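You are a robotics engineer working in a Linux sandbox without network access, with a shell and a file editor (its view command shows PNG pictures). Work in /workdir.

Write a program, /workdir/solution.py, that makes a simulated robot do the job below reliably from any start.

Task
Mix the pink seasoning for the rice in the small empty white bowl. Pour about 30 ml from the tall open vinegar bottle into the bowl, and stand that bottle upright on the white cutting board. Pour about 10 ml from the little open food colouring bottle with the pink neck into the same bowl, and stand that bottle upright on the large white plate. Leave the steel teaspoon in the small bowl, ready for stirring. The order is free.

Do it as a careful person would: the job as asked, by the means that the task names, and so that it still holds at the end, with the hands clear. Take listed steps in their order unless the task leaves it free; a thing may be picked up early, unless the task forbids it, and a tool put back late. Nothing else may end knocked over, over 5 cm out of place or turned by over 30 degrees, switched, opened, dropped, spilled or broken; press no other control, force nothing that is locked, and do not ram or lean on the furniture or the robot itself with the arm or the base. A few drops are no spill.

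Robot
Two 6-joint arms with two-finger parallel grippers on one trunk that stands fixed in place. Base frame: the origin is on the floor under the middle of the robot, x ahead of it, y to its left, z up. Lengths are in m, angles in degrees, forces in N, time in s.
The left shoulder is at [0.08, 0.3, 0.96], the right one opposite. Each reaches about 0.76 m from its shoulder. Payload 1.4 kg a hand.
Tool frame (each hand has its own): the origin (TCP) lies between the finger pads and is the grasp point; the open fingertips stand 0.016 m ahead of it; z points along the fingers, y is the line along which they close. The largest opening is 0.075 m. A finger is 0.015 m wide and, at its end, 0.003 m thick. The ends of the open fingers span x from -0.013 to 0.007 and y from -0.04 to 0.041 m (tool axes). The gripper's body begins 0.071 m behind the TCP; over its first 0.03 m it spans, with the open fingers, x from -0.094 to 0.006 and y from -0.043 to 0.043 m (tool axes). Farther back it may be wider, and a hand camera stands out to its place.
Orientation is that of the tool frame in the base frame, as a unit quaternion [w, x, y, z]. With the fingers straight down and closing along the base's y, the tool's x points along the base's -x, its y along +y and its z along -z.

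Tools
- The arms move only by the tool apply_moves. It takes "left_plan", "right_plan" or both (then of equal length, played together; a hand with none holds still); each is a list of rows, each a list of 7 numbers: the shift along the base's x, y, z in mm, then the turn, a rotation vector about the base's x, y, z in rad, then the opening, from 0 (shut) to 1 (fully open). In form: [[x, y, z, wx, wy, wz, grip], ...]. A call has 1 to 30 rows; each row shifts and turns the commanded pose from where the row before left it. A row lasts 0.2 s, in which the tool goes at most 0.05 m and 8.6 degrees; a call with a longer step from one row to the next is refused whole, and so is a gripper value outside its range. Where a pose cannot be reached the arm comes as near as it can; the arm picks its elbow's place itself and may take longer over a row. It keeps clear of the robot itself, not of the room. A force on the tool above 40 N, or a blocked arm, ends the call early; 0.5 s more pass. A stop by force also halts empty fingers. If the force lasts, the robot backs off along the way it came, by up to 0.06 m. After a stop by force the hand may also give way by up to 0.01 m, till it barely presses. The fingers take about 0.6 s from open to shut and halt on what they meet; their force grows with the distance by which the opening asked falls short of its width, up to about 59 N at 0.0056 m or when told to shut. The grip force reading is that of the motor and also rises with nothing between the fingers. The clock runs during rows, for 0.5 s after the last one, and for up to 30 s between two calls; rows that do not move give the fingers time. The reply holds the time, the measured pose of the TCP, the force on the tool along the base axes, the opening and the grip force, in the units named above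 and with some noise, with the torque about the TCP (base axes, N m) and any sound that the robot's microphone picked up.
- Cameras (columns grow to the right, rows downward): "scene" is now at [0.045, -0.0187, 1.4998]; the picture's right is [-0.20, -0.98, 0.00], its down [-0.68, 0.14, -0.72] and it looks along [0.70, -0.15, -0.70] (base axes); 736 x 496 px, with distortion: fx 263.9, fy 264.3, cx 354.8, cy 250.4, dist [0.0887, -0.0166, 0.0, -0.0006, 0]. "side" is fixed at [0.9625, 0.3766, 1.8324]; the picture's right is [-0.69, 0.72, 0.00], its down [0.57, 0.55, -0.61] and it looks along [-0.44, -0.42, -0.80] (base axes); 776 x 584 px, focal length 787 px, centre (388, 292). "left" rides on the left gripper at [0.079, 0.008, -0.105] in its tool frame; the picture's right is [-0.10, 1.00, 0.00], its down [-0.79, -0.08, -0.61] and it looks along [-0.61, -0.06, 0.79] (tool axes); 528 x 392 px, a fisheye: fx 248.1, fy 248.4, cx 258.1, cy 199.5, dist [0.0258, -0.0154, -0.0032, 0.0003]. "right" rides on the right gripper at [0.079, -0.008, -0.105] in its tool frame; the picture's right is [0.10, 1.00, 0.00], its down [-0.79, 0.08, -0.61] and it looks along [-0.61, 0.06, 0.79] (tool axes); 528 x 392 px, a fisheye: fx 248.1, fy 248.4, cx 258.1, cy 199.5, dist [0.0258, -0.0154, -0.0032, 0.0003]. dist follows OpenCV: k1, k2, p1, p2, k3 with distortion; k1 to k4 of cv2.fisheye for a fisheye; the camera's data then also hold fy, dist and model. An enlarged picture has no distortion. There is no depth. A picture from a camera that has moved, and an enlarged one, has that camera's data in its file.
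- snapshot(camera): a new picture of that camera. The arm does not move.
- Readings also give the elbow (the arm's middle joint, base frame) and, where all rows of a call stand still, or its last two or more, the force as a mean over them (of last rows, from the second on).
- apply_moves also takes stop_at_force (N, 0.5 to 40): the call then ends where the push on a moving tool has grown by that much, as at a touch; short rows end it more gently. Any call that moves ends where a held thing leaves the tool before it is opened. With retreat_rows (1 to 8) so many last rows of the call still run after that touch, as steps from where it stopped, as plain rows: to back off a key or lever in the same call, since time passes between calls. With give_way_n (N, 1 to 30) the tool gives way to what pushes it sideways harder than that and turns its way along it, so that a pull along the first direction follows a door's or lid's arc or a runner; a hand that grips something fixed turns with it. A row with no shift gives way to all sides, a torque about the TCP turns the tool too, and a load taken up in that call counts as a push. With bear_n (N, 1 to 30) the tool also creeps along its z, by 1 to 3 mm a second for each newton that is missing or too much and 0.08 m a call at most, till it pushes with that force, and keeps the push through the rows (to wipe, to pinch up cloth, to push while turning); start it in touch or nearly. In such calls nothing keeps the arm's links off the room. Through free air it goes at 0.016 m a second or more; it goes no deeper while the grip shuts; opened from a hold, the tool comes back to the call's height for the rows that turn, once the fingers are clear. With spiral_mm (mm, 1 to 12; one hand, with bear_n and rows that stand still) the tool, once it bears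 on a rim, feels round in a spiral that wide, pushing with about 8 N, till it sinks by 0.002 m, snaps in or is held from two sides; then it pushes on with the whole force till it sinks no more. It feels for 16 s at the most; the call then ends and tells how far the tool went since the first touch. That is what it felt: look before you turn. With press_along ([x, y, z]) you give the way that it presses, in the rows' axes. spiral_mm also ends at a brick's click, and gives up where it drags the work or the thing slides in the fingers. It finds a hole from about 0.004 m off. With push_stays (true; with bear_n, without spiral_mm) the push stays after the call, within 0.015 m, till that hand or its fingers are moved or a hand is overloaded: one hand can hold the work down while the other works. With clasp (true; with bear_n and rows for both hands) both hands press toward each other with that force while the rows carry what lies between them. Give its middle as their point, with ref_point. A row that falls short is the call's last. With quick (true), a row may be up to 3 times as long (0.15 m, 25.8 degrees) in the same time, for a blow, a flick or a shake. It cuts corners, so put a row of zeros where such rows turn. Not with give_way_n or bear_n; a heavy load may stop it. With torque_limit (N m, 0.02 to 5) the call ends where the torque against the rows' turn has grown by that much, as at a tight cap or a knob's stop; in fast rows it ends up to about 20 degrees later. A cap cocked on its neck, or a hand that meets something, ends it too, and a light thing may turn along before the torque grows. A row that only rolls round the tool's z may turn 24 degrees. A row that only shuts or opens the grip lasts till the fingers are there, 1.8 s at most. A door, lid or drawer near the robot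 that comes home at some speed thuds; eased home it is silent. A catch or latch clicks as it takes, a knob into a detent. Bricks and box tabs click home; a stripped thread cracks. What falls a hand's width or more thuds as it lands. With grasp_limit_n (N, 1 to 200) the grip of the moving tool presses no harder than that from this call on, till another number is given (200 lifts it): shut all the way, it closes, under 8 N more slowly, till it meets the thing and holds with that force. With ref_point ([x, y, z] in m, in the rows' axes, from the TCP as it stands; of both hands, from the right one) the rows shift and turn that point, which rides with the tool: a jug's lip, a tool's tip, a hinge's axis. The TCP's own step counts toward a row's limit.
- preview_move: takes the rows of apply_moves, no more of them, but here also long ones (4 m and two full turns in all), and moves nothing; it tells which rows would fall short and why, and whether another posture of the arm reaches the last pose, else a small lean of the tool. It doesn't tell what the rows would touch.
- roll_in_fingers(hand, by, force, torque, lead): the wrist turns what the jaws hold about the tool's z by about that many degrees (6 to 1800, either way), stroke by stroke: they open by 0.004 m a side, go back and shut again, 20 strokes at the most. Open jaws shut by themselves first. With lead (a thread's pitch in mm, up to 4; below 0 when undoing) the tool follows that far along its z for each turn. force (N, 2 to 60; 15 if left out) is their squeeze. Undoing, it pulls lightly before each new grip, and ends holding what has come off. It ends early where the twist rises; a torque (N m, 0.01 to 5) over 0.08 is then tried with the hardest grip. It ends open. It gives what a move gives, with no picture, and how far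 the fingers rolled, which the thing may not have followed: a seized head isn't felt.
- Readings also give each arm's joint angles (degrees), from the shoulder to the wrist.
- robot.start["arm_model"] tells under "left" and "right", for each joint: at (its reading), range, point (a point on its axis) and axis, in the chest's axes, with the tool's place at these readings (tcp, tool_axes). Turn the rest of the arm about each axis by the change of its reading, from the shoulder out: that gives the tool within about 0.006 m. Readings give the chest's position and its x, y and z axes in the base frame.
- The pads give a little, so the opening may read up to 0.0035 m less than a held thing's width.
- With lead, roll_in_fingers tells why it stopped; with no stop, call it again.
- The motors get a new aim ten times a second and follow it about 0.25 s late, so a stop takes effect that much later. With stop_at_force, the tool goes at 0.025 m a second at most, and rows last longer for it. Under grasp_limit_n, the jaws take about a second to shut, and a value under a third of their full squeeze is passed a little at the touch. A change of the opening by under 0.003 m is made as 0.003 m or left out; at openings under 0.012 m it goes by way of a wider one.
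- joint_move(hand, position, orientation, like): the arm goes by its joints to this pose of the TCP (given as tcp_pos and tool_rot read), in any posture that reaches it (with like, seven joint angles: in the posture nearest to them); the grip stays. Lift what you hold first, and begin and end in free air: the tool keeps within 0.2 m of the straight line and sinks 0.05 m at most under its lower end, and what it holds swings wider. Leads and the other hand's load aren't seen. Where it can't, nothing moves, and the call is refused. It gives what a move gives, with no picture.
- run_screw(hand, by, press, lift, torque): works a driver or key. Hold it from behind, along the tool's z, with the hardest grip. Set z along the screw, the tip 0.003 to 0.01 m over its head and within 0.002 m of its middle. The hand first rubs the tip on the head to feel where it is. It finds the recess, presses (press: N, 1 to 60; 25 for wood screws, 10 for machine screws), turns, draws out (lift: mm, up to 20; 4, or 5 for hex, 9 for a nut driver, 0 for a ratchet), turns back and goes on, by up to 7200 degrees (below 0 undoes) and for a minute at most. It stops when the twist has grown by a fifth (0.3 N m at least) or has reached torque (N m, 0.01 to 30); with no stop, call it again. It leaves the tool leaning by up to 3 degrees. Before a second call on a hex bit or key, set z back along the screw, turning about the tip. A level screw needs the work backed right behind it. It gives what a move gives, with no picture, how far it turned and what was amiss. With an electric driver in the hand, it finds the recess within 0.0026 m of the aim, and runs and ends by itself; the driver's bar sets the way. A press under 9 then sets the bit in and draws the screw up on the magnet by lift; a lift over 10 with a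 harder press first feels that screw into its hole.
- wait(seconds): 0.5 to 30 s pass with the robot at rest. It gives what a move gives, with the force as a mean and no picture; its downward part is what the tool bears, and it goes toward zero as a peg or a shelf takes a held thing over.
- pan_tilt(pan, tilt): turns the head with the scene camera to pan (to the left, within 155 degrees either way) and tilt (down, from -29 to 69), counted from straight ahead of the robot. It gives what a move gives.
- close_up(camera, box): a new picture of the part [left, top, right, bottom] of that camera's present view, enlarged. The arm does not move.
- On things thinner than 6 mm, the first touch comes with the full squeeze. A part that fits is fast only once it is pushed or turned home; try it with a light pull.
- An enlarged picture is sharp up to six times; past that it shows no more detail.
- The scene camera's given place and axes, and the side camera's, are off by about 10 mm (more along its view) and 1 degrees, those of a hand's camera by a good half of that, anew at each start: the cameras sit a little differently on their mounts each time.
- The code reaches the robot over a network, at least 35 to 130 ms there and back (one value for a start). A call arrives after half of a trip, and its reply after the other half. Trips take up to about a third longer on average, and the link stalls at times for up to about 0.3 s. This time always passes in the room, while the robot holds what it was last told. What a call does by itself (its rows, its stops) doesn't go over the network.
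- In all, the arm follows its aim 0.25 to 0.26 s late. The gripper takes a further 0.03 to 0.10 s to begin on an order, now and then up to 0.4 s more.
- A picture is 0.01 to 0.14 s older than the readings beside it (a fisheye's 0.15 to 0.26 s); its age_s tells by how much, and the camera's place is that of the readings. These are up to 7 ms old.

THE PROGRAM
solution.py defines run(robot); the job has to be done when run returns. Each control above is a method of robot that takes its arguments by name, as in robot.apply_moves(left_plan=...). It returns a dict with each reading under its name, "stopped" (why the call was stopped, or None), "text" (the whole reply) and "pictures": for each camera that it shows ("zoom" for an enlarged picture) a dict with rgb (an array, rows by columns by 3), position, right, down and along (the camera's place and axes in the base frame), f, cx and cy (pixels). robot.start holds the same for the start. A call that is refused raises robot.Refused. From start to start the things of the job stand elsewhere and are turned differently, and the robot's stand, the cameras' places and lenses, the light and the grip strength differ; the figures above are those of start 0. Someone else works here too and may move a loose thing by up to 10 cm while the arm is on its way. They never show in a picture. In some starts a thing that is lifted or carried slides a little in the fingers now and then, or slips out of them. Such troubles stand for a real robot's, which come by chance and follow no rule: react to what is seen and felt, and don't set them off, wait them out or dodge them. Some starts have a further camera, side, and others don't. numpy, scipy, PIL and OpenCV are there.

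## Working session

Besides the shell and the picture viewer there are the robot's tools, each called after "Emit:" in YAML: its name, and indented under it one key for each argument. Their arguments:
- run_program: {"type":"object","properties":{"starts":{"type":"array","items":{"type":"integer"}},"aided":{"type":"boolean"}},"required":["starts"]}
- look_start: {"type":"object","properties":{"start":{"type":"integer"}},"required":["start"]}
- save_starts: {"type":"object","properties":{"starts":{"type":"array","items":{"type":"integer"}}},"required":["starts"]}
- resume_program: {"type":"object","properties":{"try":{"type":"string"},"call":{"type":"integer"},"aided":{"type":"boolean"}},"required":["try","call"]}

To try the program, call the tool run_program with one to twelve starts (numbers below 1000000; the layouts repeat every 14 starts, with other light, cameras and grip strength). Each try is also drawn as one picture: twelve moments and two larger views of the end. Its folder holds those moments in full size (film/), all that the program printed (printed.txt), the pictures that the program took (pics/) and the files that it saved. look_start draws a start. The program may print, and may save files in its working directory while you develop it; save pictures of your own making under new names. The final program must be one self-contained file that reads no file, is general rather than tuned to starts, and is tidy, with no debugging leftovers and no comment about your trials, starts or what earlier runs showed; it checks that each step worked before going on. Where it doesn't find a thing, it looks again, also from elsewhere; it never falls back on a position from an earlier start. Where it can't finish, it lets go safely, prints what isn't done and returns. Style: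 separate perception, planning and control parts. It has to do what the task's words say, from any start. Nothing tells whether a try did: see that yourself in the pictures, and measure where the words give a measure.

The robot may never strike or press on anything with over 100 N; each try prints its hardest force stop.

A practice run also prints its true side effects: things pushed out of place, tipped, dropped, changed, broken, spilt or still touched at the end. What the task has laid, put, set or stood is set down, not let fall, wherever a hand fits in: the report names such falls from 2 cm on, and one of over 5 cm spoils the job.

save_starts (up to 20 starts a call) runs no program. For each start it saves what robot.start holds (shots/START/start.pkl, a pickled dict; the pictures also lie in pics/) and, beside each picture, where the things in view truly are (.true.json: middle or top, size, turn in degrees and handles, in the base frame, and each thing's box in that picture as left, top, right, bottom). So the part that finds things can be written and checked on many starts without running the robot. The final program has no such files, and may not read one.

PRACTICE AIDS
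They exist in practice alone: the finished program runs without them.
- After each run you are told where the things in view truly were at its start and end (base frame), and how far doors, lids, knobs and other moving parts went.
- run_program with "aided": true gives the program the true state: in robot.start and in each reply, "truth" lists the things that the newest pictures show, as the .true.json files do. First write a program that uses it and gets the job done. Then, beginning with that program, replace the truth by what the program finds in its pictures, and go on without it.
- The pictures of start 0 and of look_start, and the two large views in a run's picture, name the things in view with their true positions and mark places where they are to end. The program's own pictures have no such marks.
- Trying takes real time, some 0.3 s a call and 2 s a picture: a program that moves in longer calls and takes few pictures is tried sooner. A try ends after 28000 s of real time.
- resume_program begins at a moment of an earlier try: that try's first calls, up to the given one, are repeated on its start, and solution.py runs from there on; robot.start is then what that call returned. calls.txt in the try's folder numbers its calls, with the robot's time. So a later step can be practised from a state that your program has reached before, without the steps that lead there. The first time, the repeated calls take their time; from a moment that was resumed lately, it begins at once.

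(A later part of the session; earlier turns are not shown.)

```bash
cd /workdir; cut -c1-170 runs/029_start220/dbg.txt | grep -v -E "refit_outline|find_bottle" | head -120
```

```text
17 [12 p2] camera_mount [ 4. -5. -8.] [ 0.1  0.1 -0. ]
22 [20 p5] camera_mount [-1. -1. -0.] [ 0.   0.  -0.3]
24 [24 p8] find_spoon 0.66 [ 0.446 -0.049  0.9  ] -84 None
24 [24 p8] update unseen [] boa[ 0.822 -0.013] pla[0.465 0.213] bow[ 0.608 -0.104] vin[ 0.538 -0.256] col[0.518 0.005] pin[0.645 0.335] yel[ 0.559 -0.399] spo[0.438 0.021
24 [26 p10] pool_volume 0.0
24 [26 p10] plan_errand right 3.53 True [-0.003  0.     0.046]
40 [31 p11] agree right [-5.  6.  0.] rise -14 skew [0. 0. 0.] [-2.1 -0.9  3.2]
42 [33 p12] agree right [-7.  7.  0.] rise -13 skew [0. 0. 0.] [-1.9 -0.3  2.9]
45 [36 p13] agree right [-4.  2.  0.] rise -12 skew [0. 0. 0.] [-1.5 -1.3  2.4]
49 [38 p14] agree right [-3. -1.  0.] rise -10 skew [0. 0. 0.] [-2.3 -1.3  3.5]
58 [45 p15] pick w [0.0305, 0.0305]
58 [45 p15] pour 3.30 toward 127.5 twist -40 above 0.03 aside [-0.015 -0.015  0.   ]
58 PRINT Trying again: the bowl is not seen where it was
67 [50 p18] find_spoon 0.66 [ 0.446 -0.051  0.9  ] -84 None
67 [50 p18] update unseen [] boa[ 0.822 -0.013] pla[0.465 0.213] bow[ 0.608 -0.104] vin[ 0.538 -0.256] pin[0.645 0.335] yel[ 0.559 -0.399] spo[0.438 0.019]
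67 [52 p20] pool_volume 0.0
67 [52 p20] pour 3.30 toward 127.5 twist -40 above 0.03 aside [-0.015 -0.015  0.   ]
83 [56 p22] pool_volume 0.0
86 [57 p22] trim tilt aim 70.00 read 70.05 err [-0. -3. 16.] F [-3.1, -0.6, 0.0]
88 [59 p23] check_hold True secure True [-0.002 -0.     0.046] 33.8
93 [60 p23] trim tilt aim 82.00 read 81.67 err [  3.   1. -10.] F [6.0, 2.6, 1.2]
95 [62 p24] pool_volume 0.0
95 [62 p24] advance 0.0 next 84.22
100 [64 p25] trim tilt aim 84.22 read 83.98 err [-0. -1. -3.] F [5.3, 2.5, 1.1]
103 [66 p26] pool_volume 0.0
103 [66 p26] advance 0.0 next 86.44
108 [68 p27] trim tilt aim 86.44 read 86.18 err [ 0. -0. -1.] F [0.8, -0.6, -0.8]
110 [70 p28] pool_volume 3.29379254690152
112 [72 p29] pool_volume 3.362417825673657
112 [72 p29] advance 3.4 next 88.42
118 [74 p30] trim tilt aim 88.42 read 88.17 err [ 0. -1. -0.] F [5.1, 2.5, 0.5]
121 [76 p31] pool_volume 4.348688337747998
121 [76 p31] advance 4.3 next 90.57
126 [78 p32] trim tilt aim 90.57 read 90.18 err [ 1.  0. -1.] F [5.7, 3.2, 0.4]
129 [80 p33] pool_volume 8.748773092614016
131 [82 p34] pool_volume 8.643807648537123
131 [82 p34] advance 8.6 next 91.14
136 [84 p35] trim tilt aim 91.14 read 90.68 err [ 1. -0. -1.] F [5.5, 2.1, 0.3]
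139 [86 p36] pool_volume 10.089719763234722
142 [88 p37] pool_volume 10.03429257908556
142 [88 p37] advance 10.0 next 91.92
142 [89 p38] check_hold True secure True [-0.002 -0.     0.044] 32.0
154 [96 p40] lower_to_touch True [3. 6. 4.]
160 [100 p41] put w [0.0305, 0.0591]
166 [103 p43] find_spoon 0.66 [ 0.446 -0.049  0.9  ] -84 None
166 [103 p43] update unseen [] boa[ 0.822 -0.013] pla[0.465 0.213] bow[ 0.608 -0.104] vin[ 0.538 -0.256] col[0.459 0.209] pin[0.645 0.335] yel[ 0.559 -0.399] spo[0.438 0.
166 [105 p45] pool_volume 10.058088952904143
166 [107 p47] find_spoon 0.66 [ 0.446 -0.049  0.9  ] -84 None
166 [107 p47] update unseen [] boa[ 0.822 -0.013] pla[0.465 0.213] bow[ 0.608 -0.104] vin[ 0.538 -0.256] col[0.459 0.209] pin[0.645 0.335] yel[ 0.559 -0.399] spo[0.438 0.
166 [109 p49] pool_volume 9.807182339674249
182 [111 p50] pool_volume 9.914992439405548
182 [111 p50] plan_errand right 5.51 True [0.005 0.    0.089]
190 [117 p51] agree right [-10.   6.   0.] rise -9 skew [0. 0. 0.] [-2.7  0.8  4.4]
193 [120 p52] agree right [-10.   6.   0.] rise -9 skew [0. 0. 0.] [-2.7  0.8  4.4]
197 [123 p53] agree right [-10.   2.   0.] rise -9 skew [0. 0. 0.] [-2.7  1.   4.3]
200 [125 p54] agree right [-10.  -2.   0.] rise -8 skew [0. 0. 0.] [-2.2  1.2  3.1]
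210 [133 p55] pick w [0.0305, 0.0563]
210 [133 p55] pour 1.52 toward 90.0 twist -50 above 0.046 aside [0. 0. 0.]
217 [136 p57] pool_volume 9.808175645845305
220 [137 p57] trim tilt aim 70.00 read 68.50 err [-2. -1. 12.] F [1.9, 0.4, -1.7]
226 [140 p58] trim tilt aim 82.00 read 80.29 err [ 0. -1.  0.] F [-5.5, -3.2, -4.7]
229 [142 p59] pool_volume 10.001930490376596
229 [142 p59] advance 0.1 next 83.30
234 [144 p60] trim tilt aim 83.30 read 81.61 err [-0. -1. -1.] F [-5.9, -2.5, -4.2]
236 [146 p61] pool_volume 9.987953265466942
236 [146 p61] advance 0.1 next 84.62
241 [148 p62] trim tilt aim 84.62 read 82.74 err [-1. -1. -1.] F [-3.6, -2.6, -4.2]
244 [150 p63] pool_volume 9.96753398453672
244 [150 p63] advance 0.1 next 85.94
249 [152 p64] trim tilt aim 85.94 read 84.59 err [-1. -1. -3.] F [-3.0, -2.2, -3.9]
252 [154 p65] pool_volume 9.971725217570798
252 [154 p65] advance 0.1 next 87.26
257 [156 p66] trim tilt aim 87.26 read 85.77 err [ 0. -0. -3.] F [-2.4, -1.1, -3.4]
260 [158 p67] pool_volume 9.951146497606073
260 [158 p67] advance 0.0 next 88.58
265 [160 p68] trim tilt aim 88.58 read 87.16 err [-0. -0. -0.] F [-1.3, -2.1, -4.2]
268 [162 p69] pool_volume 14.78651644394371
270 [164 p70] pool_volume 14.529472912924758
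270 [164 p70] advance 4.6 next 89.43
270 [165 p71] check_hold True secure True [0.011 0.    0.09 ] 22.6
276 [166 p71] trim tilt aim 88.73 read 86.97 err [ 0. -0.  2.] F [-5.5, -3.6, -4.7]
278 [168 p72] pool_volume 16.30237354427695
280 [170 p73] pool_volume 15.984352868694488
280 [170 p73] advance 6.1 next 89.91
286 [172 p74] trim tilt aim 89.91 read 88.27 err [ 0. -1.  1.] F [-8.4, -5.2, -6.5]
289 [174 p75] pool_volume 26.307155303091506
291 [176 p76] pool_volume 26.14477070480885
291 [176 p76] advance 16.2 next 90.09
291 [177 p77] check_hold True secure True [ 0.011 -0.     0.09 ] 22.9
297 [178 p77] trim tilt aim 89.39 read 87.76 err [-0. -1.  0.] F [-4.6, -2.0, -3.7]
300 [180 p78] pool_volume 27.10304703086954
300 [180 p78] advance 17.2 next 90.42
300 [181 p79] check_hold True secure True [0.011 0.    0.09 ] 22.7
305 [182 p79] trim tilt aim 89.72 read 88.16 err [-1. -1.  1.] F [-5.1, -2.5, -4.8]
308 [184 p80] pool_volume 32.455776608109296
310 [186 p81] pool_volume 31.991540846270752
310 [186 p81] advance 22.1 next 89.92
316 [188 p82] trim tilt aim 89.92 read 88.72 err [-1. -2.  1.] F [-5.1, -2.8, -5.3]
318 [190 p83] pool_volume 39.65270121412462
320 [192 p84] pool_volume 39.75168536503494
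320 [192 p84] advance 29.8 next 89.67
332 [199 p86] lower_to_touch True [6. 2. 2.]
334 [201 p87] check_hold True secure True [0.011 0.    0.09 ] 21.2
338 [203 p87] put w [0.0305, 0.075]
342 [206 p89] find_spoon 0.66 [ 0.446 -0.049  0.9  ] -84 None
342 [206 p89] update unseen [] boa[ 0.822 -0.013] pla[0.465 0.213] bow[ 0.608 -0.104] vin[ 0.443 -0.196] col[0.459 0.209] pin[0.645 0.335] yel[ 0.559 -0.399] spo[0.438 0.
342 [208 p91] pool_volume 38.71552550121265
351 [210 p92] pool_volume 39.27112069043358
351 [210 p92] plan_errand left 3.51 False [0.005 0.    0.105]
361 [215 p93] agree left [ 2. -1.  0.] rise 13 skew [0. 0. 0.] [-0.1 -2.3  0.5]
364 [218 p94] agree left [3. 2. 0.] rise 12 skew [0. 0. 0.] [-0.1 -2.9  0.7]
366 [220 p95] agree left [4. 4. 0.] rise 12 skew [0. 0. 0.] [-0.1 -3.   0.7]
370 [222 p96] agree left [4. 5. 0.] rise 12 skew [0. 0. 0.] [-0.1 -2.7  0.9]
378 [229 p97] pick w [0.0563, 0.075]
390 [235 p99] lower_to_touch True [ 2. -0.  9.]
396 [239 p100] put w [0.075, 0.075]
402 [242 p102] find_spoon 0.67 [ 0.446 -0.051  0.9  ] -84 None
402 [242 p102] update unseen [] boa[ 0.822 -0.013] pla[0.465 0.213] bow[ 0.608 -0.104] vin[0.749 0.093] col[0.459 0.209] pin[0.645 0.335] yel[ 0.559 -0.399] spo[0.438 0.0
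402 [244 p104] pool_volume 39.164020505284796
402 [246 p106] find_spoon 0.67 [ 0.446 -0.051  0.9  ] -84 None
```

View /workdir/runs/029_start220/film.png

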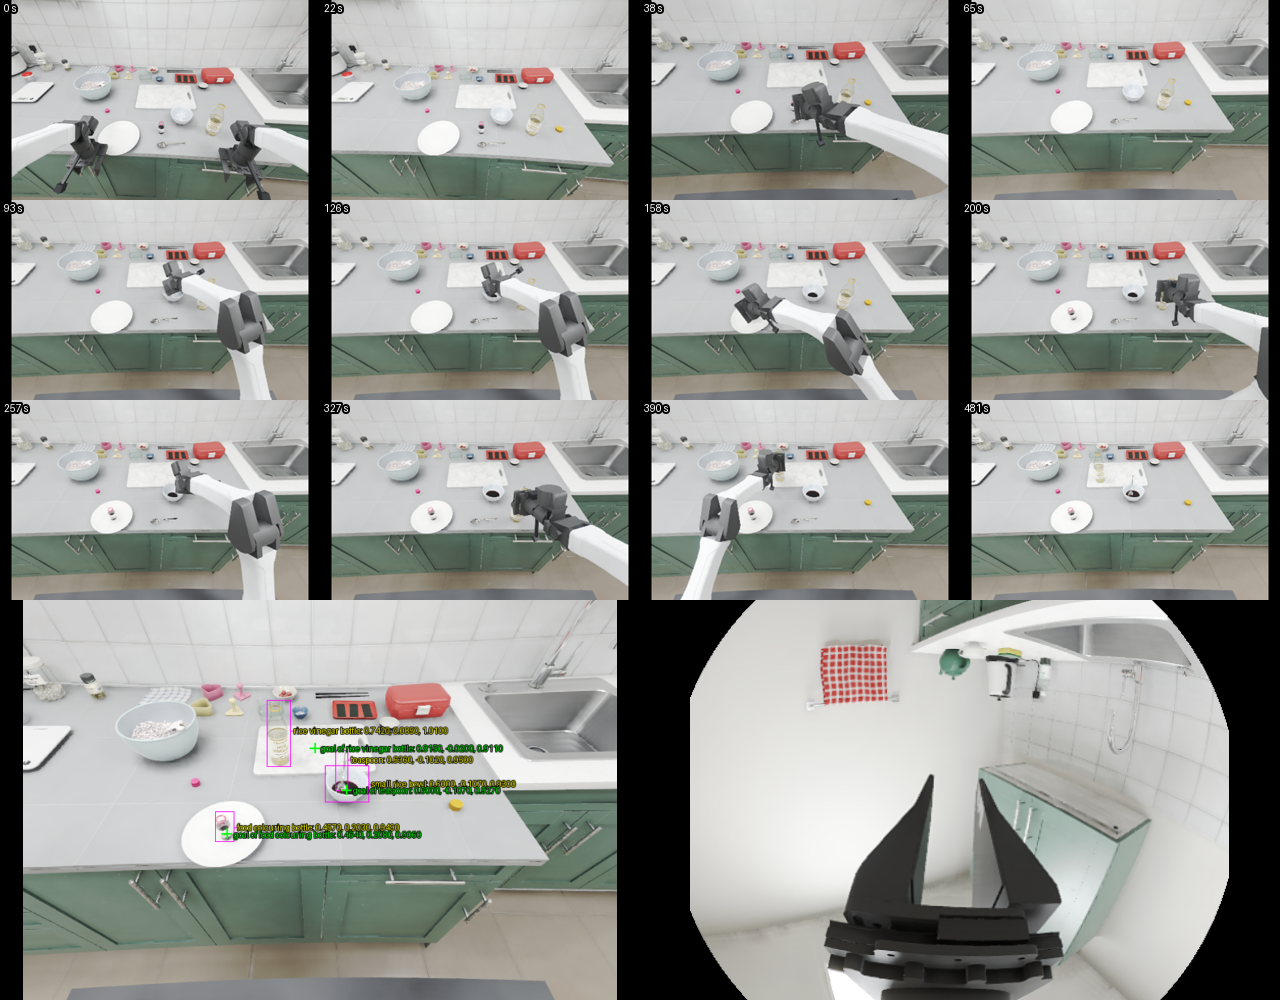

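Emit:
run_program:
  starts: [212,213,214,215,216,217,218,219,221,222,223,224]

```text
start 212: the program ran to its end; ended at 462 s after 285 calls; force stops 0; side effects: none; picture: runs/030_start212/film.png
truly, at the start (base frame, m): rice vinegar bottle middle [0.568, -0.224, 0.999], turned -75.0 degrees; small rice bowl middle [0.529, -0.008, 0.93], turned -125.0 degrees; board top [0.765, 0.03, 0.911], turned -88.0 degrees; food colouring bottle middle [0.482, 0.126, 0.943], turned 71.0 degrees; serving plate top [0.52, 0.27, 0.906], turned -90.0 degrees; teaspoon middle [0.372, 0.066, 0.907], turned -75.0 degrees; serving plate middle [0.52, 0.27, 0.91], turned -90.0 degrees; vinegar cap middle [0.5, -0.35, 0.908], turned -90.0 degrees; right unit drawer middle [0.577, -0.25, 0.78], slid to 0.0 (shut 0.0, open 0.475); colouring cap middle [0.6, 0.38, 0.908], turned -90.0 degrees; right middle cupboard door middle [0.379, 0.226, 0.51], turned to 0.0 degrees (shut 0.0, open 108.0)
truly, at the end (base frame, m): rice vinegar bottle middle [0.716, 0.097, 1.01], turned -27.0 degrees; small rice bowl middle [0.529, -0.008, 0.93], turned -125.0 degrees; board top [0.765, 0.03, 0.911], turned -88.0 degrees; food colouring bottle middle [0.531, 0.266, 0.949], turned 98.0 degrees; serving plate top [0.52, 0.27, 0.906], turned -90.0 degrees; teaspoon middle [0.563, 0.015, 0.952], turned -151.0 degrees
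truly, parts that move: right unit drawer slides from 0 (shut) to 475 (open) mm: 0 at the start, 0 to 0 on the way, 0 at the end; right middle cupboard door turns from 0 (shut) to 108 (open) degrees: 0 at the start, 0 to 0 on the way, 0 at the end; lunch box catch turns from 0 (shut) to 100 (open) degrees: 0 at the start, 0 to 0 on the way, 0 at the end; lunch box lid turns from 0 (shut) to 105 (open) degrees: -0 at the start, -0 to -0 on the way, -0 at the end
col . . . 87.5:3.9 89.5:4.4 91.0:9.1 91.7:10.2 = 9.9
vin . 81.7:-0.7 . 83.8:0.6 84.9:8.9 85.3:18.7 85.5:27.7 85.1:27.5 85.5:28.6 = 28.8

start 213: the program ran to its end; ended at 482 s after 280 calls; force stops 0; side effects: none; picture: runs/030_start213/film.png
truly, at the start (base frame, m): rice vinegar bottle middle [0.547, -0.33, 0.999], turned -12.0 degrees; small rice bowl middle [0.524, -0.128, 0.93], turned 158.0 degrees; board top [0.765, -0.02, 0.911], turned -88.0 degrees; food colouring bottle middle [0.546, 0.04, 0.943], turned -7.0 degrees; serving plate top [0.445, 0.232, 0.906], turned 112.0 degrees; teaspoon middle [0.418, -0.164, 0.907], turned -89.0 degrees; serving plate middle [0.445, 0.232, 0.91], turned 112.0 degrees; vinegar cap middle [0.5, -0.4, 0.908], turned -90.0 degrees; right unit drawer middle [0.577, -0.3, 0.78], slid to 0.0 (shut 0.0, open 0.475); colouring cap middle [0.6, 0.33, 0.908], turned -90.0 degrees; right middle cupboard door middle [0.379, 0.176, 0.51], turned to 0.0 degrees (shut 0.0, open 108.0)
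truly, at the end (base frame, m): rice vinegar bottle middle [0.704, -0.137, 1.01], turned -8.0 degrees; small rice bowl middle [0.524, -0.128, 0.93], turned 158.0 degrees; board top [0.765, -0.02, 0.911], turned -89.0 degrees; food colouring bottle middle [0.441, 0.222, 0.949], turned 24.0 degrees; serving plate top [0.445, 0.232, 0.906], turned 112.0 degrees; teaspoon middle [0.563, -0.123, 0.951], turned -173.0 degrees; vinegar cap middle [0.5, -0.4, 0.908], turned -90.0 degrees
truly, parts that move: right unit drawer slides from 0 (shut) to 475 (open) mm: 0 at the start, 0 to 0 on the way, 0 at the end; right middle cupboard door turns from 0 (shut) to 108 (open) degrees: 0 at the start, 0 to 0 on the way, 0 at the end; lunch box catch turns from 0 (shut) to 100 (open) degrees: 0 at the start, 0 to 0 on the way, 0 at the end
Trying again: the bowl is not seen where it was
col . . 86.0:3.7 88.1:8.0 88.5:8.1 89.2:9.0 90.2:9.6 = 9.5
vin . . . . . . . 86.0:1.1 86.4:1.6 87.0:11.9 87.2:18.3 87.0:17.5 87.4:27.0 86.1:27.9 = 27.4

start 214: the program ran to its end; ended at 375 s after 229 calls; force stops 0; side effects: none; picture: runs/030_start214/film.png
truly, at the start (base frame, m): rice vinegar bottle middle [0.692, -0.32, 0.999], turned 90.0 degrees; small rice bowl middle [0.57, -0.035, 0.93], turned 4.0 degrees; board top [0.815, -0.02, 0.911], turned -88.0 degrees; food colouring bottle middle [0.425, 0.054, 0.943], turned 75.0 degrees; serving plate top [0.487, 0.273, 0.906], turned -20.0 degrees; teaspoon middle [0.507, -0.195, 0.907], turned -1.0 degrees; serving plate middle [0.487, 0.273, 0.91], turned -20.0 degrees; vinegar cap middle [0.55, -0.4, 0.908], turned -90.0 degrees; right unit drawer middle [0.627, -0.3, 0.78], slid to 0.0 (shut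 0.0, open 0.475); colouring cap middle [0.65, 0.33, 0.908], turned -90.0 degrees; right middle cupboard door middle [0.429, 0.176, 0.51], turned to 0.0 degrees (shut 0.0, open 108.0)
truly, at the end (base frame, m): rice vinegar bottle middle [0.749, -0.126, 1.01], turned 113.0 degrees; small rice bowl middle [0.57, -0.035, 0.93], turned 4.0 degrees; board top [0.815, -0.02, 0.911], turned -89.0 degrees; food colouring bottle middle [0.484, 0.269, 0.949], turned 105.0 degrees; serving plate top [0.487, 0.273, 0.906], turned -20.0 degrees; teaspoon middle [0.54, -0.01, 0.951], turned -26.0 degrees
truly, parts that move: right unit drawer slides from 0 (shut) to 475 (open) mm: 0 at the start, 0 to 0 on the way, 0 at the end; right middle cupboard door turns from 0 (shut) to 108 (open) degrees: 0 at the start, 0 to 0 on the way, 0 at the end; lunch box catch turns from 0 (shut) to 100 (open) degrees: 0 at the start, 0 to 0 on the way, 0 at the end; lunch box lid turns from 0 (shut) to 105 (open) degrees: -0 at the start, -0 to -0 on the way, -0 at the end
col . 83.4:3.3 85.4:3.0 88.0:8.9 88.3:9.7 = 9.4
vin . . 82.9:-0.8 84.4:1.5 85.2:4.4 85.6:12.3 86.1:20.8 86.3:27.8 86.1:30.8 = 30.1

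start 215: the program ran to its end; ended at 426 s after 266 calls; force stops 0; side effects: none; picture: runs/030_start215/film.png
truly, at the start (base frame, m): rice vinegar bottle middle [0.44, -0.271, 0.999], turned 11.0 degrees; small rice bowl middle [0.537, -0.008, 0.93], turned -87.0 degrees; board top [0.765, 0.03, 0.911], turned -88.0 degrees; food colouring bottle middle [0.579, 0.129, 0.943], turned 61.0 degrees; serving plate top [0.52, 0.27, 0.906], turned -90.0 degrees; teaspoon middle [0.393, -0.082, 0.907], turned -143.0 degrees; vinegar cap middle [0.5, -0.35, 0.908], turned -90.0 degrees; serving plate middle [0.52, 0.27, 0.91], turned -90.0 degrees; right unit drawer middle [0.577, -0.25, 0.78], slid to 0.0 (shut 0.0, open 0.475); colouring cap middle [0.6, 0.38, 0.908], turned -90.0 degrees; right middle cupboard door middle [0.379, 0.226, 0.51], turned to 0.0 degrees (shut 0.0, open 108.0)
truly, at the end (base frame, m): rice vinegar bottle middle [0.708, 0.066, 1.01], turned 28.0 degrees; small rice bowl middle [0.537, -0.008, 0.93], turned -87.0 degrees; board top [0.765, 0.03, 0.911], turned -88.0 degrees; food colouring bottle middle [0.523, 0.269, 0.949], turned 76.0 degrees; serving plate top [0.52, 0.27, 0.906], turned -90.0 degrees; teaspoon middle [0.563, 0.012, 0.949], turned -143.0 degrees
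truly, parts that move: right unit drawer slides from 0 (shut) to 475 (open) mm: 0 at the start, 0 to 0 on the way, 0 at the end; right middle cupboard door turns from 0 (shut) to 108 (open) degrees: 0 at the start, 0 to 0 on the way, 0 at the end
Trying again: the colouring is not quite where it was expected
col . . 85.8:3.4 87.1:2.8 89.4:7.4 90.1:8.6 90.9:9.4 = 9.3
vin . . . . . 87.5:1.1 88.0:4.4 89.4:12.4 89.6:18.2 90.1:29.5 = 29.4

start 216: the program ran to its end; ended at 490 s after 285 calls; force stops 0; side effects: none; picture: runs/030_start216/film.png
truly, at the start (base frame, m): rice vinegar bottle middle [0.582, -0.207, 0.999], turned -82.0 degrees; small rice bowl middle [0.521, -0.063, 0.93], turned 21.0 degrees; board top [0.765, 0.03, 0.911], turned -88.0 degrees; food colouring bottle middle [0.563, 0.077, 0.943], turned -152.0 degrees; serving plate top [0.428, 0.366, 0.906], turned 75.0 degrees; teaspoon middle [0.385, 0.074, 0.907], turned 97.0 degrees; vinegar cap middle [0.5, -0.35, 0.908], turned -90.0 degrees; serving plate middle [0.428, 0.366, 0.91], turned 75.0 degrees; right unit drawer middle [0.577, -0.25, 0.78], slid to 0.0 (shut 0.0, open 0.475); colouring cap middle [0.6, 0.38, 0.908], turned -90.0 degrees
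truly, at the end (base frame, m): rice vinegar bottle middle [0.713, -0.077, 1.01], turned -64.0 degrees; small rice bowl middle [0.521, -0.063, 0.93], turned 21.0 degrees; board top [0.765, 0.03, 0.911], turned -89.0 degrees; food colouring bottle middle [0.433, 0.357, 0.949], turned -105.0 degrees; serving plate top [0.428, 0.366, 0.906], turned 75.0 degrees; teaspoon middle [0.547, -0.094, 0.952], turned 135.0 degrees; serving plate middle [0.428, 0.366, 0.91], turned 75.0 degrees; vinegar cap middle [0.5, -0.35, 0.908], turned -90.0 degrees
truly, parts that move: right unit drawer slides from 0 (shut) to 475 (open) mm: 0 at the start, 0 to 0 on the way, 0 at the end; lunch box catch turns from 0 (shut) to 100 (open) degrees: 0 at the start, 0 to 0 on the way, 0 at the end; lunch box lid turns from 0 (shut) to 105 (open) degrees: -0 at the start, -0 to -0 on the way, -0 at the end; right middle cupboard door turns from 0 (shut) to 108 (open) degrees: 0 at the start, 0 to 0 on the way, 0 at the end
col . . . 87.9:4.1 89.7:8.4 90.1:8.6 91.3:9.9 = 9.8
vin . . . . 84.6:-0.8 . . 87.6:9.0 88.2:17.1 88.6:27.3 87.3:27.3 87.1:27.1 87.0:26.2 87.4:27.2 87.3:27.3 87.6:27.1 88.2:26.3 88.6:29.8 = 29.1

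start 217: the program ran to its end; ended at 409 s after 264 calls; force stops 0; side effects: none; picture: runs/030_start217/film.png
truly, at the start (base frame, m): rice vinegar bottle middle [0.687, -0.268, 0.999], turned 53.0 degrees; small rice bowl middle [0.563, -0.138, 0.93], turned 70.0 degrees; board top [0.815, -0.02, 0.911], turned -88.0 degrees; food colouring bottle middle [0.648, 0.002, 0.943], turned -78.0 degrees; serving plate top [0.488, 0.258, 0.906], turned 174.0 degrees; teaspoon middle [0.414, -0.032, 0.907], turned -98.0 degrees; serving plate middle [0.488, 0.258, 0.91], turned 174.0 degrees; vinegar cap middle [0.55, -0.4, 0.908], turned -90.0 degrees; right unit drawer middle [0.627, -0.3, 0.78], slid to 0.0 (shut 0.0, open 0.475); colouring cap middle [0.65, 0.33, 0.908], turned -90.0 degrees; right middle cupboard door middle [0.429, 0.176, 0.51], turned to 0.0 degrees (shut 0.0, open 108.0)
truly, at the end (base frame, m): rice vinegar bottle middle [0.438, 0.095, 0.999], turned 91.0 degrees; small rice bowl middle [0.563, -0.138, 0.93], turned 70.0 degrees; board top [0.815, -0.02, 0.911], turned -88.0 degrees; food colouring bottle middle [0.492, 0.258, 0.949], turned -55.0 degrees; serving plate top [0.488, 0.258, 0.906], turned 174.0 degrees; teaspoon middle [0.414, -0.032, 0.907], turned -98.0 degrees; vinegar cap middle [0.55, -0.4, 0.908], turned -90.0 degrees
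truly, parts that move: right unit drawer slides from 0 (shut) to 475 (open) mm: 0 at the start, 0 to 0 on the way, 0 at the end; right middle cupboard door turns from 0 (shut) to 108 (open) degrees: 0 at the start, 0 to 0 on the way, 0 at the end; lunch box catch turns from 0 (shut) to 100 (open) degrees: 0 at the start, 0 to 0 on the way, 0 at the end; lunch box lid turns from 0 (shut) to 105 (open) degrees: -0 at the start, -0 to -0 on the way, -0 at the end
Trying again: the vinegar bottle has been moved
Trying again: no grip can be reached
Trying again: no grip can be reached
Trying again: no grip can be reached
Trying again: no grip can be reached
Trying again: no grip can be reached
Trying again: no grip can be reached
Trying again: no grip can be reached
Trying again: no grip can be reached
Trying again: no grip can be reached
Trying again: no grip can be reached
Giving up: GiveUp('serve did not work')
NOT done: vinegar bottle on the board
NOT done: spoon in the bowl
col . 83.6:3.9 85.5:8.0 86.2:9.1 87.1:9.7 = 9.6
vin . . . . . . . 89.5:0.7 90.8:10.8 90.8:16.6 91.5:26.7 90.8:27.4 91.8:32.4 = 32.2

start 218: the program ran to its end; ended at 499 s after 305 calls; force stops 0; side effects: none; picture: runs/030_start218/film.png
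truly, at the start (base frame, m): rice vinegar bottle middle [0.44, -0.178, 0.999], turned -157.0 degrees; small rice bowl middle [0.524, -0.049, 0.93], turned 66.0 degrees; board top [0.765, 0.03, 0.911], turned -88.0 degrees; food colouring bottle middle [0.584, 0.116, 0.943], turned 26.0 degrees; serving plate top [0.468, 0.379, 0.906], turned -95.0 degrees; teaspoon middle [0.41, -0.05, 0.907], turned -90.0 degrees; vinegar cap middle [0.5, -0.35, 0.908], turned -90.0 degrees; serving plate middle [0.468, 0.379, 0.91], turned -95.0 degrees; right unit drawer middle [0.577, -0.25, 0.78], slid to 0.0 (shut 0.0, open 0.475); colouring cap middle [0.6, 0.38, 0.908], turned -90.0 degrees; right middle cupboard door middle [0.379, 0.226, 0.51], turned to 0.0 degrees (shut 0.0, open 108.0)
truly, at the end (base frame, m): rice vinegar bottle middle [0.71, 0.085, 1.01], turned -135.0 degrees; small rice bowl middle [0.524, -0.049, 0.93], turned 66.0 degrees; board top [0.765, 0.03, 0.911], turned -89.0 degrees; food colouring bottle middle [0.474, 0.383, 0.949], turned 62.0 degrees; serving plate top [0.468, 0.379, 0.906], turned -95.0 degrees; teaspoon middle [0.565, -0.054, 0.952], turned 164.0 degrees; serving plate middle [0.468, 0.379, 0.91], turned -95.0 degrees
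truly, parts that move: right unit drawer slides from 0 (shut) to 475 (open) mm: 0 at the start, 0 to 0 on the way, 0 at the end; right middle cupboard door turns from 0 (shut) to 108 (open) degrees: 0 at the start, 0 to 0 on the way, 0 at the end
Trying again: the fingers have missed the spoon
col . . 85.8:4.0 87.7:7.7 88.6:9.1 89.4:9.9 = 9.6
vin . . . . 85.5:1.2 86.4:2.1 86.1:10.0 86.1:9.6 87.0:20.9 85.8:21.1 86.9:20.6 87.5:21.9 88.1:25.0 88.2:27.3 88.4:30.0 = 30.5

start 219: the program ran to its end; ended at 386 s after 227 calls; force stops 0; side effects: none; picture: runs/030_start219/film.png
truly, at the start (base frame, m): rice vinegar bottle middle [0.558, -0.1, 0.999], turned 16.0 degrees; small rice bowl middle [0.519, 0.055, 0.93], turned 121.0 degrees; board top [0.765, 0.03, 0.911], turned -88.0 degrees; food colouring bottle middle [0.391, 0.064, 0.943], turned -163.0 degrees; serving plate top [0.52, 0.27, 0.906], turned -90.0 degrees; teaspoon middle [0.418, -0.108, 0.907], turned 81.0 degrees; serving plate middle [0.52, 0.27, 0.91], turned -90.0 degrees; vinegar cap middle [0.5, -0.35, 0.908], turned -90.0 degrees; right unit drawer middle [0.577, -0.25, 0.78], slid to 0.0 (shut 0.0, open 0.475); colouring cap middle [0.6, 0.38, 0.908], turned -90.0 degrees; right middle cupboard door middle [0.379, 0.226, 0.51], turned to 0.0 degrees (shut 0.0, open 108.0)
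truly, at the end (base frame, m): rice vinegar bottle middle [0.715, -0.064, 1.01], turned -22.0 degrees; small rice bowl middle [0.519, 0.055, 0.93], turned 121.0 degrees; board top [0.765, 0.03, 0.911], turned -89.0 degrees; food colouring bottle middle [0.524, 0.271, 0.949], turned -139.0 degrees; serving plate top [0.52, 0.27, 0.906], turned -90.0 degrees; teaspoon middle [0.532, 0.022, 0.95], turned 109.0 degrees
truly, parts that move: right unit drawer slides from 0 (shut) to 475 (open) mm: 0 at the start, 0 to 0 on the way, 0 at the end; right middle cupboard door turns from 0 (shut) to 108 (open) degrees: 0 at the start, 0 to 0 on the way, 0 at the end; lunch box catch turns from 0 (shut) to 100 (open) degrees: 0 at the start, 0 to 0 on the way, 0 at the end
col . . 85.6:3.8 87.4:4.4 89.6:9.4 = 9.4
vin . . . 84.8:-1.1 86.3:4.3 86.9:12.4 87.4:20.2 87.4:27.8 87.2:30.2 = 30.3

start 221: the program ran to its end; ended at 410 s after 240 calls; force stops 0; side effects: none; picture: runs/030_start221/film.png
truly, at the start (base frame, m): rice vinegar bottle middle [0.574, -0.292, 0.999], turned 67.0 degrees; small rice bowl middle [0.528, 0.059, 0.93], turned 39.0 degrees; board top [0.765, 0.08, 0.911], turned -88.0 degrees; food colouring bottle middle [0.383, 0.19, 0.943], turned -17.0 degrees; serving plate top [0.52, 0.32, 0.906], turned -90.0 degrees; teaspoon middle [0.39, 0.041, 0.907], turned 111.0 degrees; vinegar cap middle [0.5, -0.3, 0.908], turned -90.0 degrees; serving plate middle [0.52, 0.32, 0.91], turned -90.0 degrees; right unit drawer middle [0.577, -0.2, 0.78], slid to 0.0 (shut 0.0, open 0.475); colouring cap middle [0.6, 0.43, 0.908], turned -90.0 degrees; right middle cupboard door middle [0.379, 0.276, 0.51], turned to 0.0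 degrees (shut 0.0, open 108.0)
truly, at the end (base frame, m): rice vinegar bottle middle [0.704, -0.03, 1.01], turned 112.0 degrees; small rice bowl middle [0.528, 0.059, 0.93], turned 39.0 degrees; board top [0.765, 0.08, 0.911], turned -88.0 degrees; food colouring bottle middle [0.524, 0.322, 0.949], turned -2.0 degrees; serving plate top [0.52, 0.32, 0.906], turned -90.0 degrees; teaspoon middle [0.551, 0.029, 0.951], turned 142.0 degrees
truly, parts that move: right unit drawer slides from 0 (shut) to 475 (open) mm: 0 at the start, 0 to 0 on the way, 0 at the end; right middle cupboard door turns from 0 (shut) to 108 (open) degrees: 0 at the start, 0 to 0 on the way, 0 at the end; lunch box catch turns from 0 (shut) to 100 (open) degrees: 0 at the start, 0 to 0 on the way, 0 at the end; lunch box lid turns from 0 (shut) to 105 (open) degrees: -0 at the start, -0 to -0 on the way, -0 at the end
Trying again: the vinegar is not quite where it was expected
col 81.5:4.0 83.7:8.2 84.1:9.2 85.3:10.0 = 10.1
vin . . . . . . . 89.9:9.5 90.2:17.6 90.7:25.0 90.6:31.7 = 31.8

start 222: the program ran to its end; ended at 410 s after 251 calls; force stops 0; side effects: none; picture: runs/030_start222/film.png
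truly, at the start (base frame, m): rice vinegar bottle middle [0.55, -0.15, 0.999], turned 102.0 degrees; small rice bowl middle [0.595, -0.03, 0.93], turned 105.0 degrees; board top [0.815, -0.02, 0.911], turned -88.0 degrees; food colouring bottle middle [0.473, 0.054, 0.943], turned 7.0 degrees; serving plate top [0.487, 0.229, 0.906], turned -104.0 degrees; teaspoon middle [0.409, -0.114, 0.907], turned 89.0 degrees; serving plate middle [0.487, 0.229, 0.91], turned -104.0 degrees; vinegar cap middle [0.55, -0.4, 0.908], turned -90.0 degrees; right unit drawer middle [0.627, -0.3, 0.78], slid to 0.0 (shut 0.0, open 0.475); colouring cap middle [0.65, 0.33, 0.908], turned -90.0 degrees; right middle cupboard door middle [0.429, 0.176, 0.51], turned to 0.0 degrees (shut 0.0, open 108.0)
truly, at the end (base frame, m): rice vinegar bottle middle [0.755, -0.114, 1.01], turned 73.0 degrees; small rice bowl middle [0.595, -0.03, 0.93], turned 106.0 degrees; board top [0.815, -0.02, 0.911], turned -88.0 degrees; food colouring bottle middle [0.488, 0.232, 0.949], turned 31.0 degrees; serving plate top [0.487, 0.229, 0.906], turned -104.0 degrees; teaspoon middle [0.634, -0.023, 0.951], turned -162.0 degrees
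truly, parts that move: right unit drawer slides from 0 (shut) to 475 (open) mm: 0 at the start, 0 to 0 on the way, 0 at the end; right middle cupboard door turns from 0 (shut) to 108 (open) degrees: 0 at the start, 0 to 0 on the way, 0 at the end
Trying again: the spoon is not where it was
col . . 85.8:4.0 87.7:7.8 88.7:9.4 = 9.2
vin . . . . 85.9:4.0 86.7:12.5 87.4:23.7 86.6:26.0 86.9:29.5 = 29.7

start 223: the program ran to its end; ended at 585 s after 355 calls; force stops 0; side effects: none; picture: runs/030_start223/film.png
truly, at the start (base frame, m): rice vinegar bottle middle [0.384, -0.239, 0.999], turned 55.0 degrees; small rice bowl middle [0.527, -0.084, 0.93], turned -21.0 degrees; board top [0.765, 0.03, 0.911], turned -88.0 degrees; food colouring bottle middle [0.574, 0.077, 0.943], turned 134.0 degrees; serving plate top [0.52, 0.27, 0.906], turned -90.0 degrees; teaspoon middle [0.392, -0.083, 0.907], turned 90.0 degrees; vinegar cap middle [0.5, -0.35, 0.908], turned -90.0 degrees; serving plate middle [0.52, 0.27, 0.91], turned -90.0 degrees; colouring cap middle [0.6, 0.38, 0.908], turned -90.0 degrees; right unit drawer middle [0.577, -0.25, 0.78], slid to 0.0 (shut 0.0, open 0.475); right middle cupboard door middle [0.379, 0.226, 0.51], turned to 0.0 degrees (shut 0.0, open 108.0)
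truly, at the end (base frame, m): rice vinegar bottle middle [0.7, 0.119, 1.01], turned 94.0 degrees; small rice bowl middle [0.527, -0.084, 0.93], turned -21.0 degrees; board top [0.765, 0.03, 0.911], turned -89.0 degrees; food colouring bottle middle [0.518, 0.267, 0.949], turned 135.0 degrees; serving plate top [0.52, 0.27, 0.906], turned -90.0 degrees; teaspoon middle [0.558, -0.068, 0.95], turned -170.0 degrees
truly, parts that move: right unit drawer slides from 0 (shut) to 475 (open) mm: 0 at the start, 0 to 0 on the way, 0 at the end; right middle cupboard door turns from 0 (shut) to 108 (open) degrees: 0 at the start, 0 to 0 on the way, 0 at the end
Trying again: the colouring is not quite where it was expected
Trying again: the left arm has stopped in row 6 (left hand): the held thing left the tool; the commanded pose is now the measured one
col . . . . 89.0:3.1 91.0:7.5 91.1:7.9 91.6:9.1 91.9:9.1 92.9:9.6 = 9.4
vin . . . . . . . . . 87.8:0.7 88.9:8.0 89.6:18.7 89.4:30.2 = 29.4

start 224: the program ran to its end; ended at 393 s after 243 calls; force stops 0; side effects: none; picture: runs/030_start224/film.png
truly, at the start (base frame, m): rice vinegar bottle middle [0.629, -0.229, 0.999], turned -92.0 degrees; small rice bowl middle [0.502, -0.042, 0.93], turned 126.0 degrees; board top [0.815, -0.02, 0.911], turned -88.0 degrees; food colouring bottle middle [0.62, -0.039, 0.943], turned -17.0 degrees; serving plate top [0.57, 0.22, 0.906], turned -90.0 degrees; teaspoon middle [0.452, -0.214, 0.907], turned -162.0 degrees; vinegar cap middle [0.55, -0.4, 0.908], turned -90.0 degrees; serving plate middle [0.57, 0.22, 0.91], turned -90.0 degrees; right unit drawer middle [0.627, -0.3, 0.78], slid to 0.0 (shut 0.0, open 0.475); colouring cap middle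 [0.65, 0.33, 0.908], turned -90.0 degrees; right middle cupboard door middle [0.429, 0.176, 0.51], turned to 0.0 degrees (shut 0.0, open 108.0)
truly, at the end (base frame, m): rice vinegar bottle middle [0.762, -0.119, 1.01], turned -99.0 degrees; small rice bowl middle [0.502, -0.042, 0.93], turned 126.0 degrees; board top [0.815, -0.02, 0.911], turned -89.0 degrees; food colouring bottle middle [0.583, 0.218, 0.949], turned 11.0 degrees; serving plate top [0.57, 0.22, 0.906], turned -90.0 degrees; teaspoon middle [0.536, -0.033, 0.949], turned -148.0 degrees; vinegar cap middle [0.55, -0.4, 0.908], turned -90.0 degrees
truly, parts that move: right unit drawer slides from 0 (shut) to 475 (open) mm: 0 at the start, 0 to 0 on the way, 0 at the end; right middle cupboard door turns from 0 (shut) to 108 (open) degrees: 0 at the start, 0 to 0 on the way, 0 at the end; lunch box catch turns from 0 (shut) to 100 (open) degrees: 0 at the start, 0 to 0 on the way, 0 at the end
col . . 85.6:4.2 87.6:9.0 88.3:10.0 = 9.8
vin . . . . . 86.8:0.7 87.8:7.6 88.8:17.5 88.9:24.8 88.4:27.8 88.9:31.6 = 31.5
```

```bash
cd /workdir; cut -c1-230 runs/030_start217/dbg.txt | grep -v -E "refit_outline|trim|advance|pool_vol" | sed -n '22,75p'; echo ======; cut -c1-200 runs/030_start223/dbg.txt | grep -v -E "refit_outline|trim|advance|pool_vol" | grep -B14 -A22 "held thing" | head -70
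```

```text
108 [75 p29] find_bottle col True 0.92 [-0.  0.  0.] [-0.7 -0.4 -0. ] None
116 [79 p31] find_bottle col True 0.92 [-0.  0.  0.] [-0.7 -0.3 -0. ] None
123 [83 p33] find_bottle col True 1.00 [-0.  0. -0.] [0.  0.4 0. ] None
128 [87 p33] lower_to_touch True [ 8.  0. -3.]
130 [89 p34] find_bottle col True 0.75 [-0. -0.  0.] [-0.4  0.1  0. ] None
134 [91 p34] put w [0.0584, 0.0297]
137 [94 p36] find_spoon 0.61 [ 0.419 -0.025  0.9  ] 84 None
137 [94 p36] update unseen [] boa[ 0.819 -0.015] pla[0.497 0.263] bow[ 0.565 -0.13 ] vin[ 0.683 -0.26 ] col[0.502 0.264] pin[0.653 0.331] yel[ 0.545 -0.385] spo[ 0.411 -0.095]
137 [98 p40] find_spoon 0.61 [ 0.419 -0.024  0.9  ] 84 None
137 [98 p40] update unseen [] boa[ 0.819 -0.015] pla[0.497 0.263] bow[ 0.566 -0.13 ] vin[ 0.683 -0.26 ] col[0.502 0.264] pin[0.653 0.331] yel[ 0.547 -0.385] spo[ 0.411 -0.093]
153 [102 p43] plan_errand right 5.34 True [0.005 0.    0.089]
161 [107 p44] find_bottle vin False 1.00 [ 3. -7. 13.] [ 0.6 -1.5  0. ] None
161 [107 p44] agree right [  4. -10.   0.] rise -11 skew [0. 0. 0.] [ 0.2  1.5 -0.6]
164 [110 p45] find_bottle vin False 1.00 [-0. -2.  0.] [ 0.1 -0.1  0. ] None
164 [110 p45] agree right [  4. -12.   0.] rise -11 skew [0. 0. 0.] [ 0.3  1.6 -0.7]
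168 [114 p46] find_bottle vin False 0.96 [-0.  6. -0.] [-0.  -0.3  0. ] None
168 [114 p46] agree right [ 3. -6.  0.] rise -10 skew [0. 0. 0.] [ 0.3  1.9 -0.6]
172 [116 p47] find_bottle vin False 0.88 [-0.  3. -0.] [ 1.4  0.  -0. ] None
172 [116 p47] agree right [ 3. -3.  0.] rise -10 skew [0. 0. 0.] [ 0.8  1.8 -1.9]
182 [124 p48] find_bottle vin True 0.79 [-1. -1.  0.] [ 1.1 -0.8 -0. ] None
182 [124 p48] pick w [0.0584, 0.0558]
182 [124 p48] pour 1.29 toward 90.0 twist -40 above 0.046 aside [0. 0. 0.]
194 [130 p51] find_bottle vin True 0.96 [-0.  1. -0.] [-1.4  0.  -0. ] None
194 [130 p51] check_hold True secure True [0.006 0.    0.089] 23.8
201 [134 p53] find_bottle vin True 0.96 [-0.  0. -0.] [-0.2 -0.   0. ] None
208 [138 p55] find_bottle vin True 0.96 [-0.  0. -0.] [-0.3 -0.1 -0. ] None
216 [142 p57] find_bottle vin True 1.00 [-0.  0.  0.] [-0.2 -0.3 -0. ] None
226 [148 p60] find_bottle vin True 0.96 [-0.  0. -0.] [-0.2 -0.1 -0. ] None
234 [152 p62] find_bottle vin True 0.96 [-0.  0. -0.] [-0.5 -0.  -0. ] None
242 [156 p64] find_bottle vin True 0.96 [-0.  0. -0.] [-0.3 -0.1 -0. ] None
250 [160 p66] find_bottle vin True 1.00 [-0.  0. -0.] [-0.8 -0.3 -0. ] None
259 [164 p68] find_bottle vin True 0.96 [-0.  0. -0.] [-0.5 -0.1 -0. ] None
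269 [170 p71] find_bottle vin True 0.96 [-0.  0. -0.] [-0.1 -0.2 -0. ] None
280 [176 p74] find_bottle vin True 0.96 [-0.  0. -0.] [-0.2 -0.1 -0. ] None
291 [182 p77] find_bottle vin True 0.96 [-0.  0. -0.] [-0.1 -0.2 -0. ] None
302 [188 p80] find_bottle vin True 0.96 [-0.  0. -0.] [-0.2 -0.2 -0. ] None
313 [194 p83] find_bottle vin True 0.96 [-0.  0. -0.] [-0.1 -0.3 -0. ] None
321 [197 p84] find_bottle vin True 0.83 [-0. -1.  0.] [ 1.9 -0.3  0. ] None
321 [197 p84] check_hold True secure True [0.006 0.001 0.089] 24.1
324 [199 p85] find_bottle vin True 0.79 [ 0.  1. -0.] [-1.   0.4 -0. ] None
327 [201 p85] lower_to_touch True [3. 4. 7.]
329 [203 p86] find_bottle vin True 0.71 [ 0.  1. -0.] [-0.6  1.5  0. ] None
329 [203 p86] check_hold True secure True [ 0.006 -0.     0.089] 22.6
333 [205 p86] put w [0.0584, 0.0746]
333 [205 p86] put w [0.0584, 0.0746]
338 [208 p88] find_spoon 0.62 [ 0.42  -0.024  0.9  ] 84 None
338 [208 p88] update unseen [] boa[ 0.819 -0.015] pla[0.497 0.263] bow[ 0.566 -0.13 ] vin[0.44 0.1 ] col[0.502 0.264] pin[0.653 0.331] yel[ 0.547 -0.385] spo[ 0.413 -0.093]
338 [210 p90] plan_errand left 5.25 False [0.005 0.    0.105]
351 [216 p91] find_bottle vin False 0.88 [11.  1. -1.] [-0.5 -2.4  0. ] None
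351 [216 p91] agree left [10. -4.  0.] rise 14 skew [0. 0. 0.] [ 0.3 -3.5 -0.1]
353 [219 p92] find_bottle vin False 1.00 [ 1.  3. -0.] [ 1.5 -0.3 -0. ] None
353 [219 p92] agree left [11. -4.  0.] rise 15 skew [0. 0. 0.] [ 0.5 -3.2 -1.6]
355 [221 p93] find_bottle vin False 0.96 [12. -0.  5.] [ 0.1 -5.3  0. ] None
359 PRINT Trying again: the vinegar bottle has been moved
======
313 REACH , approached as far as the arm can: row 1 (row 1: the arm can't take that pose from this posture; short by 0.0 m and 4.0 degrees) 
315 [195 p80] put w [0.0747, 0.0303]
315 [195 p80] put w [0.0747, 0.0303]
319 [198 p82] find_spoon 0.64 [ 0.402 -0.093  0.9  ] -90 None
319 [198 p82] update unseen [] boa[0.78  0.023] pla[0.531 0.265] bow[ 0.539 -0.09 ] vin[0.479 0.066] col[0.529 0.263] pin[0.605 0.371] yel[ 0.509 -0.357] spo[ 0.402 -0.023]
319 [200 p84] plan_errand left 2.60 True [0.005 0.    0.094]
335 [206 p85] find_bottle vin False 1.00 [ 3.  5. -1.] [ 2.3  0.4 -0. ] None
335 [206 p85] agree left [-15.  -0.   0.] rise -16 skew [0. 0. 0.] [-0.3  3.3  0.3]
338 [209 p86] find_bottle vin False 1.00 [ 0.  1. -0.] [ 0.  -0.1 -0. ] None
338 [209 p86] agree left [-14.   1.   0.] rise -15 skew [0. 0. 0.] [-0.3  3.4  0.3]
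340 [211 p87] find_bottle vin False 1.00 [ 0. -1. -1.] [ 0.  -0.1  0. ] None
340 [211 p87] agree left [-14.  -0.   0.] rise -15 skew [0. 0. 0.] [-0.3  3.5  0.2]
344 [213 p88] find_bottle vin False 0.67 [-0. -0. -1.] [ 0.8 -0.3  0. ] None
344 [213 p88] agree left [-14.  -0.   0.] rise -14 skew [0. 0. 0.] [-0.1  3.8 -0.5]
351 STOPPED stopped in row 6 (left hand): the held thing left the tool; the commanded pose is now the measured one
351 RESUME aim-pose [-36.   1.   0.] [-0.  -6.1  0.4] aimq [-30.  -0. 125. -19.   0.  -0.] [29.9, -2.2, 0.0, 124.8, -26.4, 89.8, -1.0] w 0.0345 0.0 [0.478 0.059 1.059]
355 PRINT Trying again: the left arm has stopped in row 6 (left hand): the held thing left the tool; the commanded pose is now the measured one
359 [223 p90] find_spoon 0.64 [ 0.402 -0.093  0.9  ] -90 None
359 [223 p90] update unseen [] boa[0.78  0.023] pla[0.531 0.265] bow[ 0.539 -0.09 ] vin[0.485 0.065] col[0.529 0.263] pin[0.605 0.371] yel[ 0.509 -0.355] spo[ 0.402 -0.023]
359 [225 p92] plan_errand left 2.66 True [0.005 0.    0.094]
373 [229 p93] find_bottle vin False 1.00 [-1. -3.  1.] [-0.8  0.5  0. ] None
373 [229 p93] agree left [-15.  -2.   0.] rise -16 skew [0. 0. 0.] [-0.3  3.3  0.3]
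376 [232 p94] find_bottle vin False 1.00 [ 0.  0. -0.] [-0.2 -0.1 -0. ] None
376 [232 p94] agree left [-15.  -2.   0.] rise -15 skew [0. 0. 0.] [-0.4  3.4  0.5]
379 [234 p95] find_bottle vin False 1.00 [ 0.  0. -0.] [ 0.1 -0.2  0. ] None
379 [234 p95] agree left [-14.  -1.   0.] rise -15 skew [0. 0. 0.] [-0.3  3.6  0.4]
382 [236 p96] find_bottle vin False 0.58 [-0. -1. -1.] [-0.9 -0.1 -0. ] None
382 [236 p96] agree left [-15.  -3.   0.] rise -14 skew [0. 0. 0.] [-0.5  3.8  1.2]
392 [244 p97] find_bottle vin True 0.83 [-2. -1. -1.] [ 0.5 -0.  -0. ] None
392 [244 p97] pick w [0.0555, 0.0303]
392 [244 p97] pour 1.61 toward -112.5 twist 50 above 0.038 aside [0. 0. 0.]
404 [250 p100] find_bottle vin True 1.00 [-3.  1. -1.] [-0.5 -6.6  0. ] None
404 [250 p100] check_hold True secure True [0.011 0.    0.099] 22.6
411 [254 p102] find_bottle vin True 1.00 [-0. -0. -0.] [ 0.3 -0.1 -0. ] None
418 [258 p104] find_bottle vin True 0.96 [-2. -0. -1.] [ 0.  -3.3  0. ] None
418 [258 p104] check_hold True secure True [0.012 0.    0.098] 25.9
425 [262 p106] find_bottle vin True 0.96 [ 0.  0. -0.] [-0.3  0.2  0. ] None
433 [266 p108] find_bottle vin True 0.96 [ 0. -0. -0.] [ 0.3  0.2 -0. ] None
441 [270 p110] find_bottle vin True 0.96 [0. 0. 0.] [ 0. -0. -0.] None
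```

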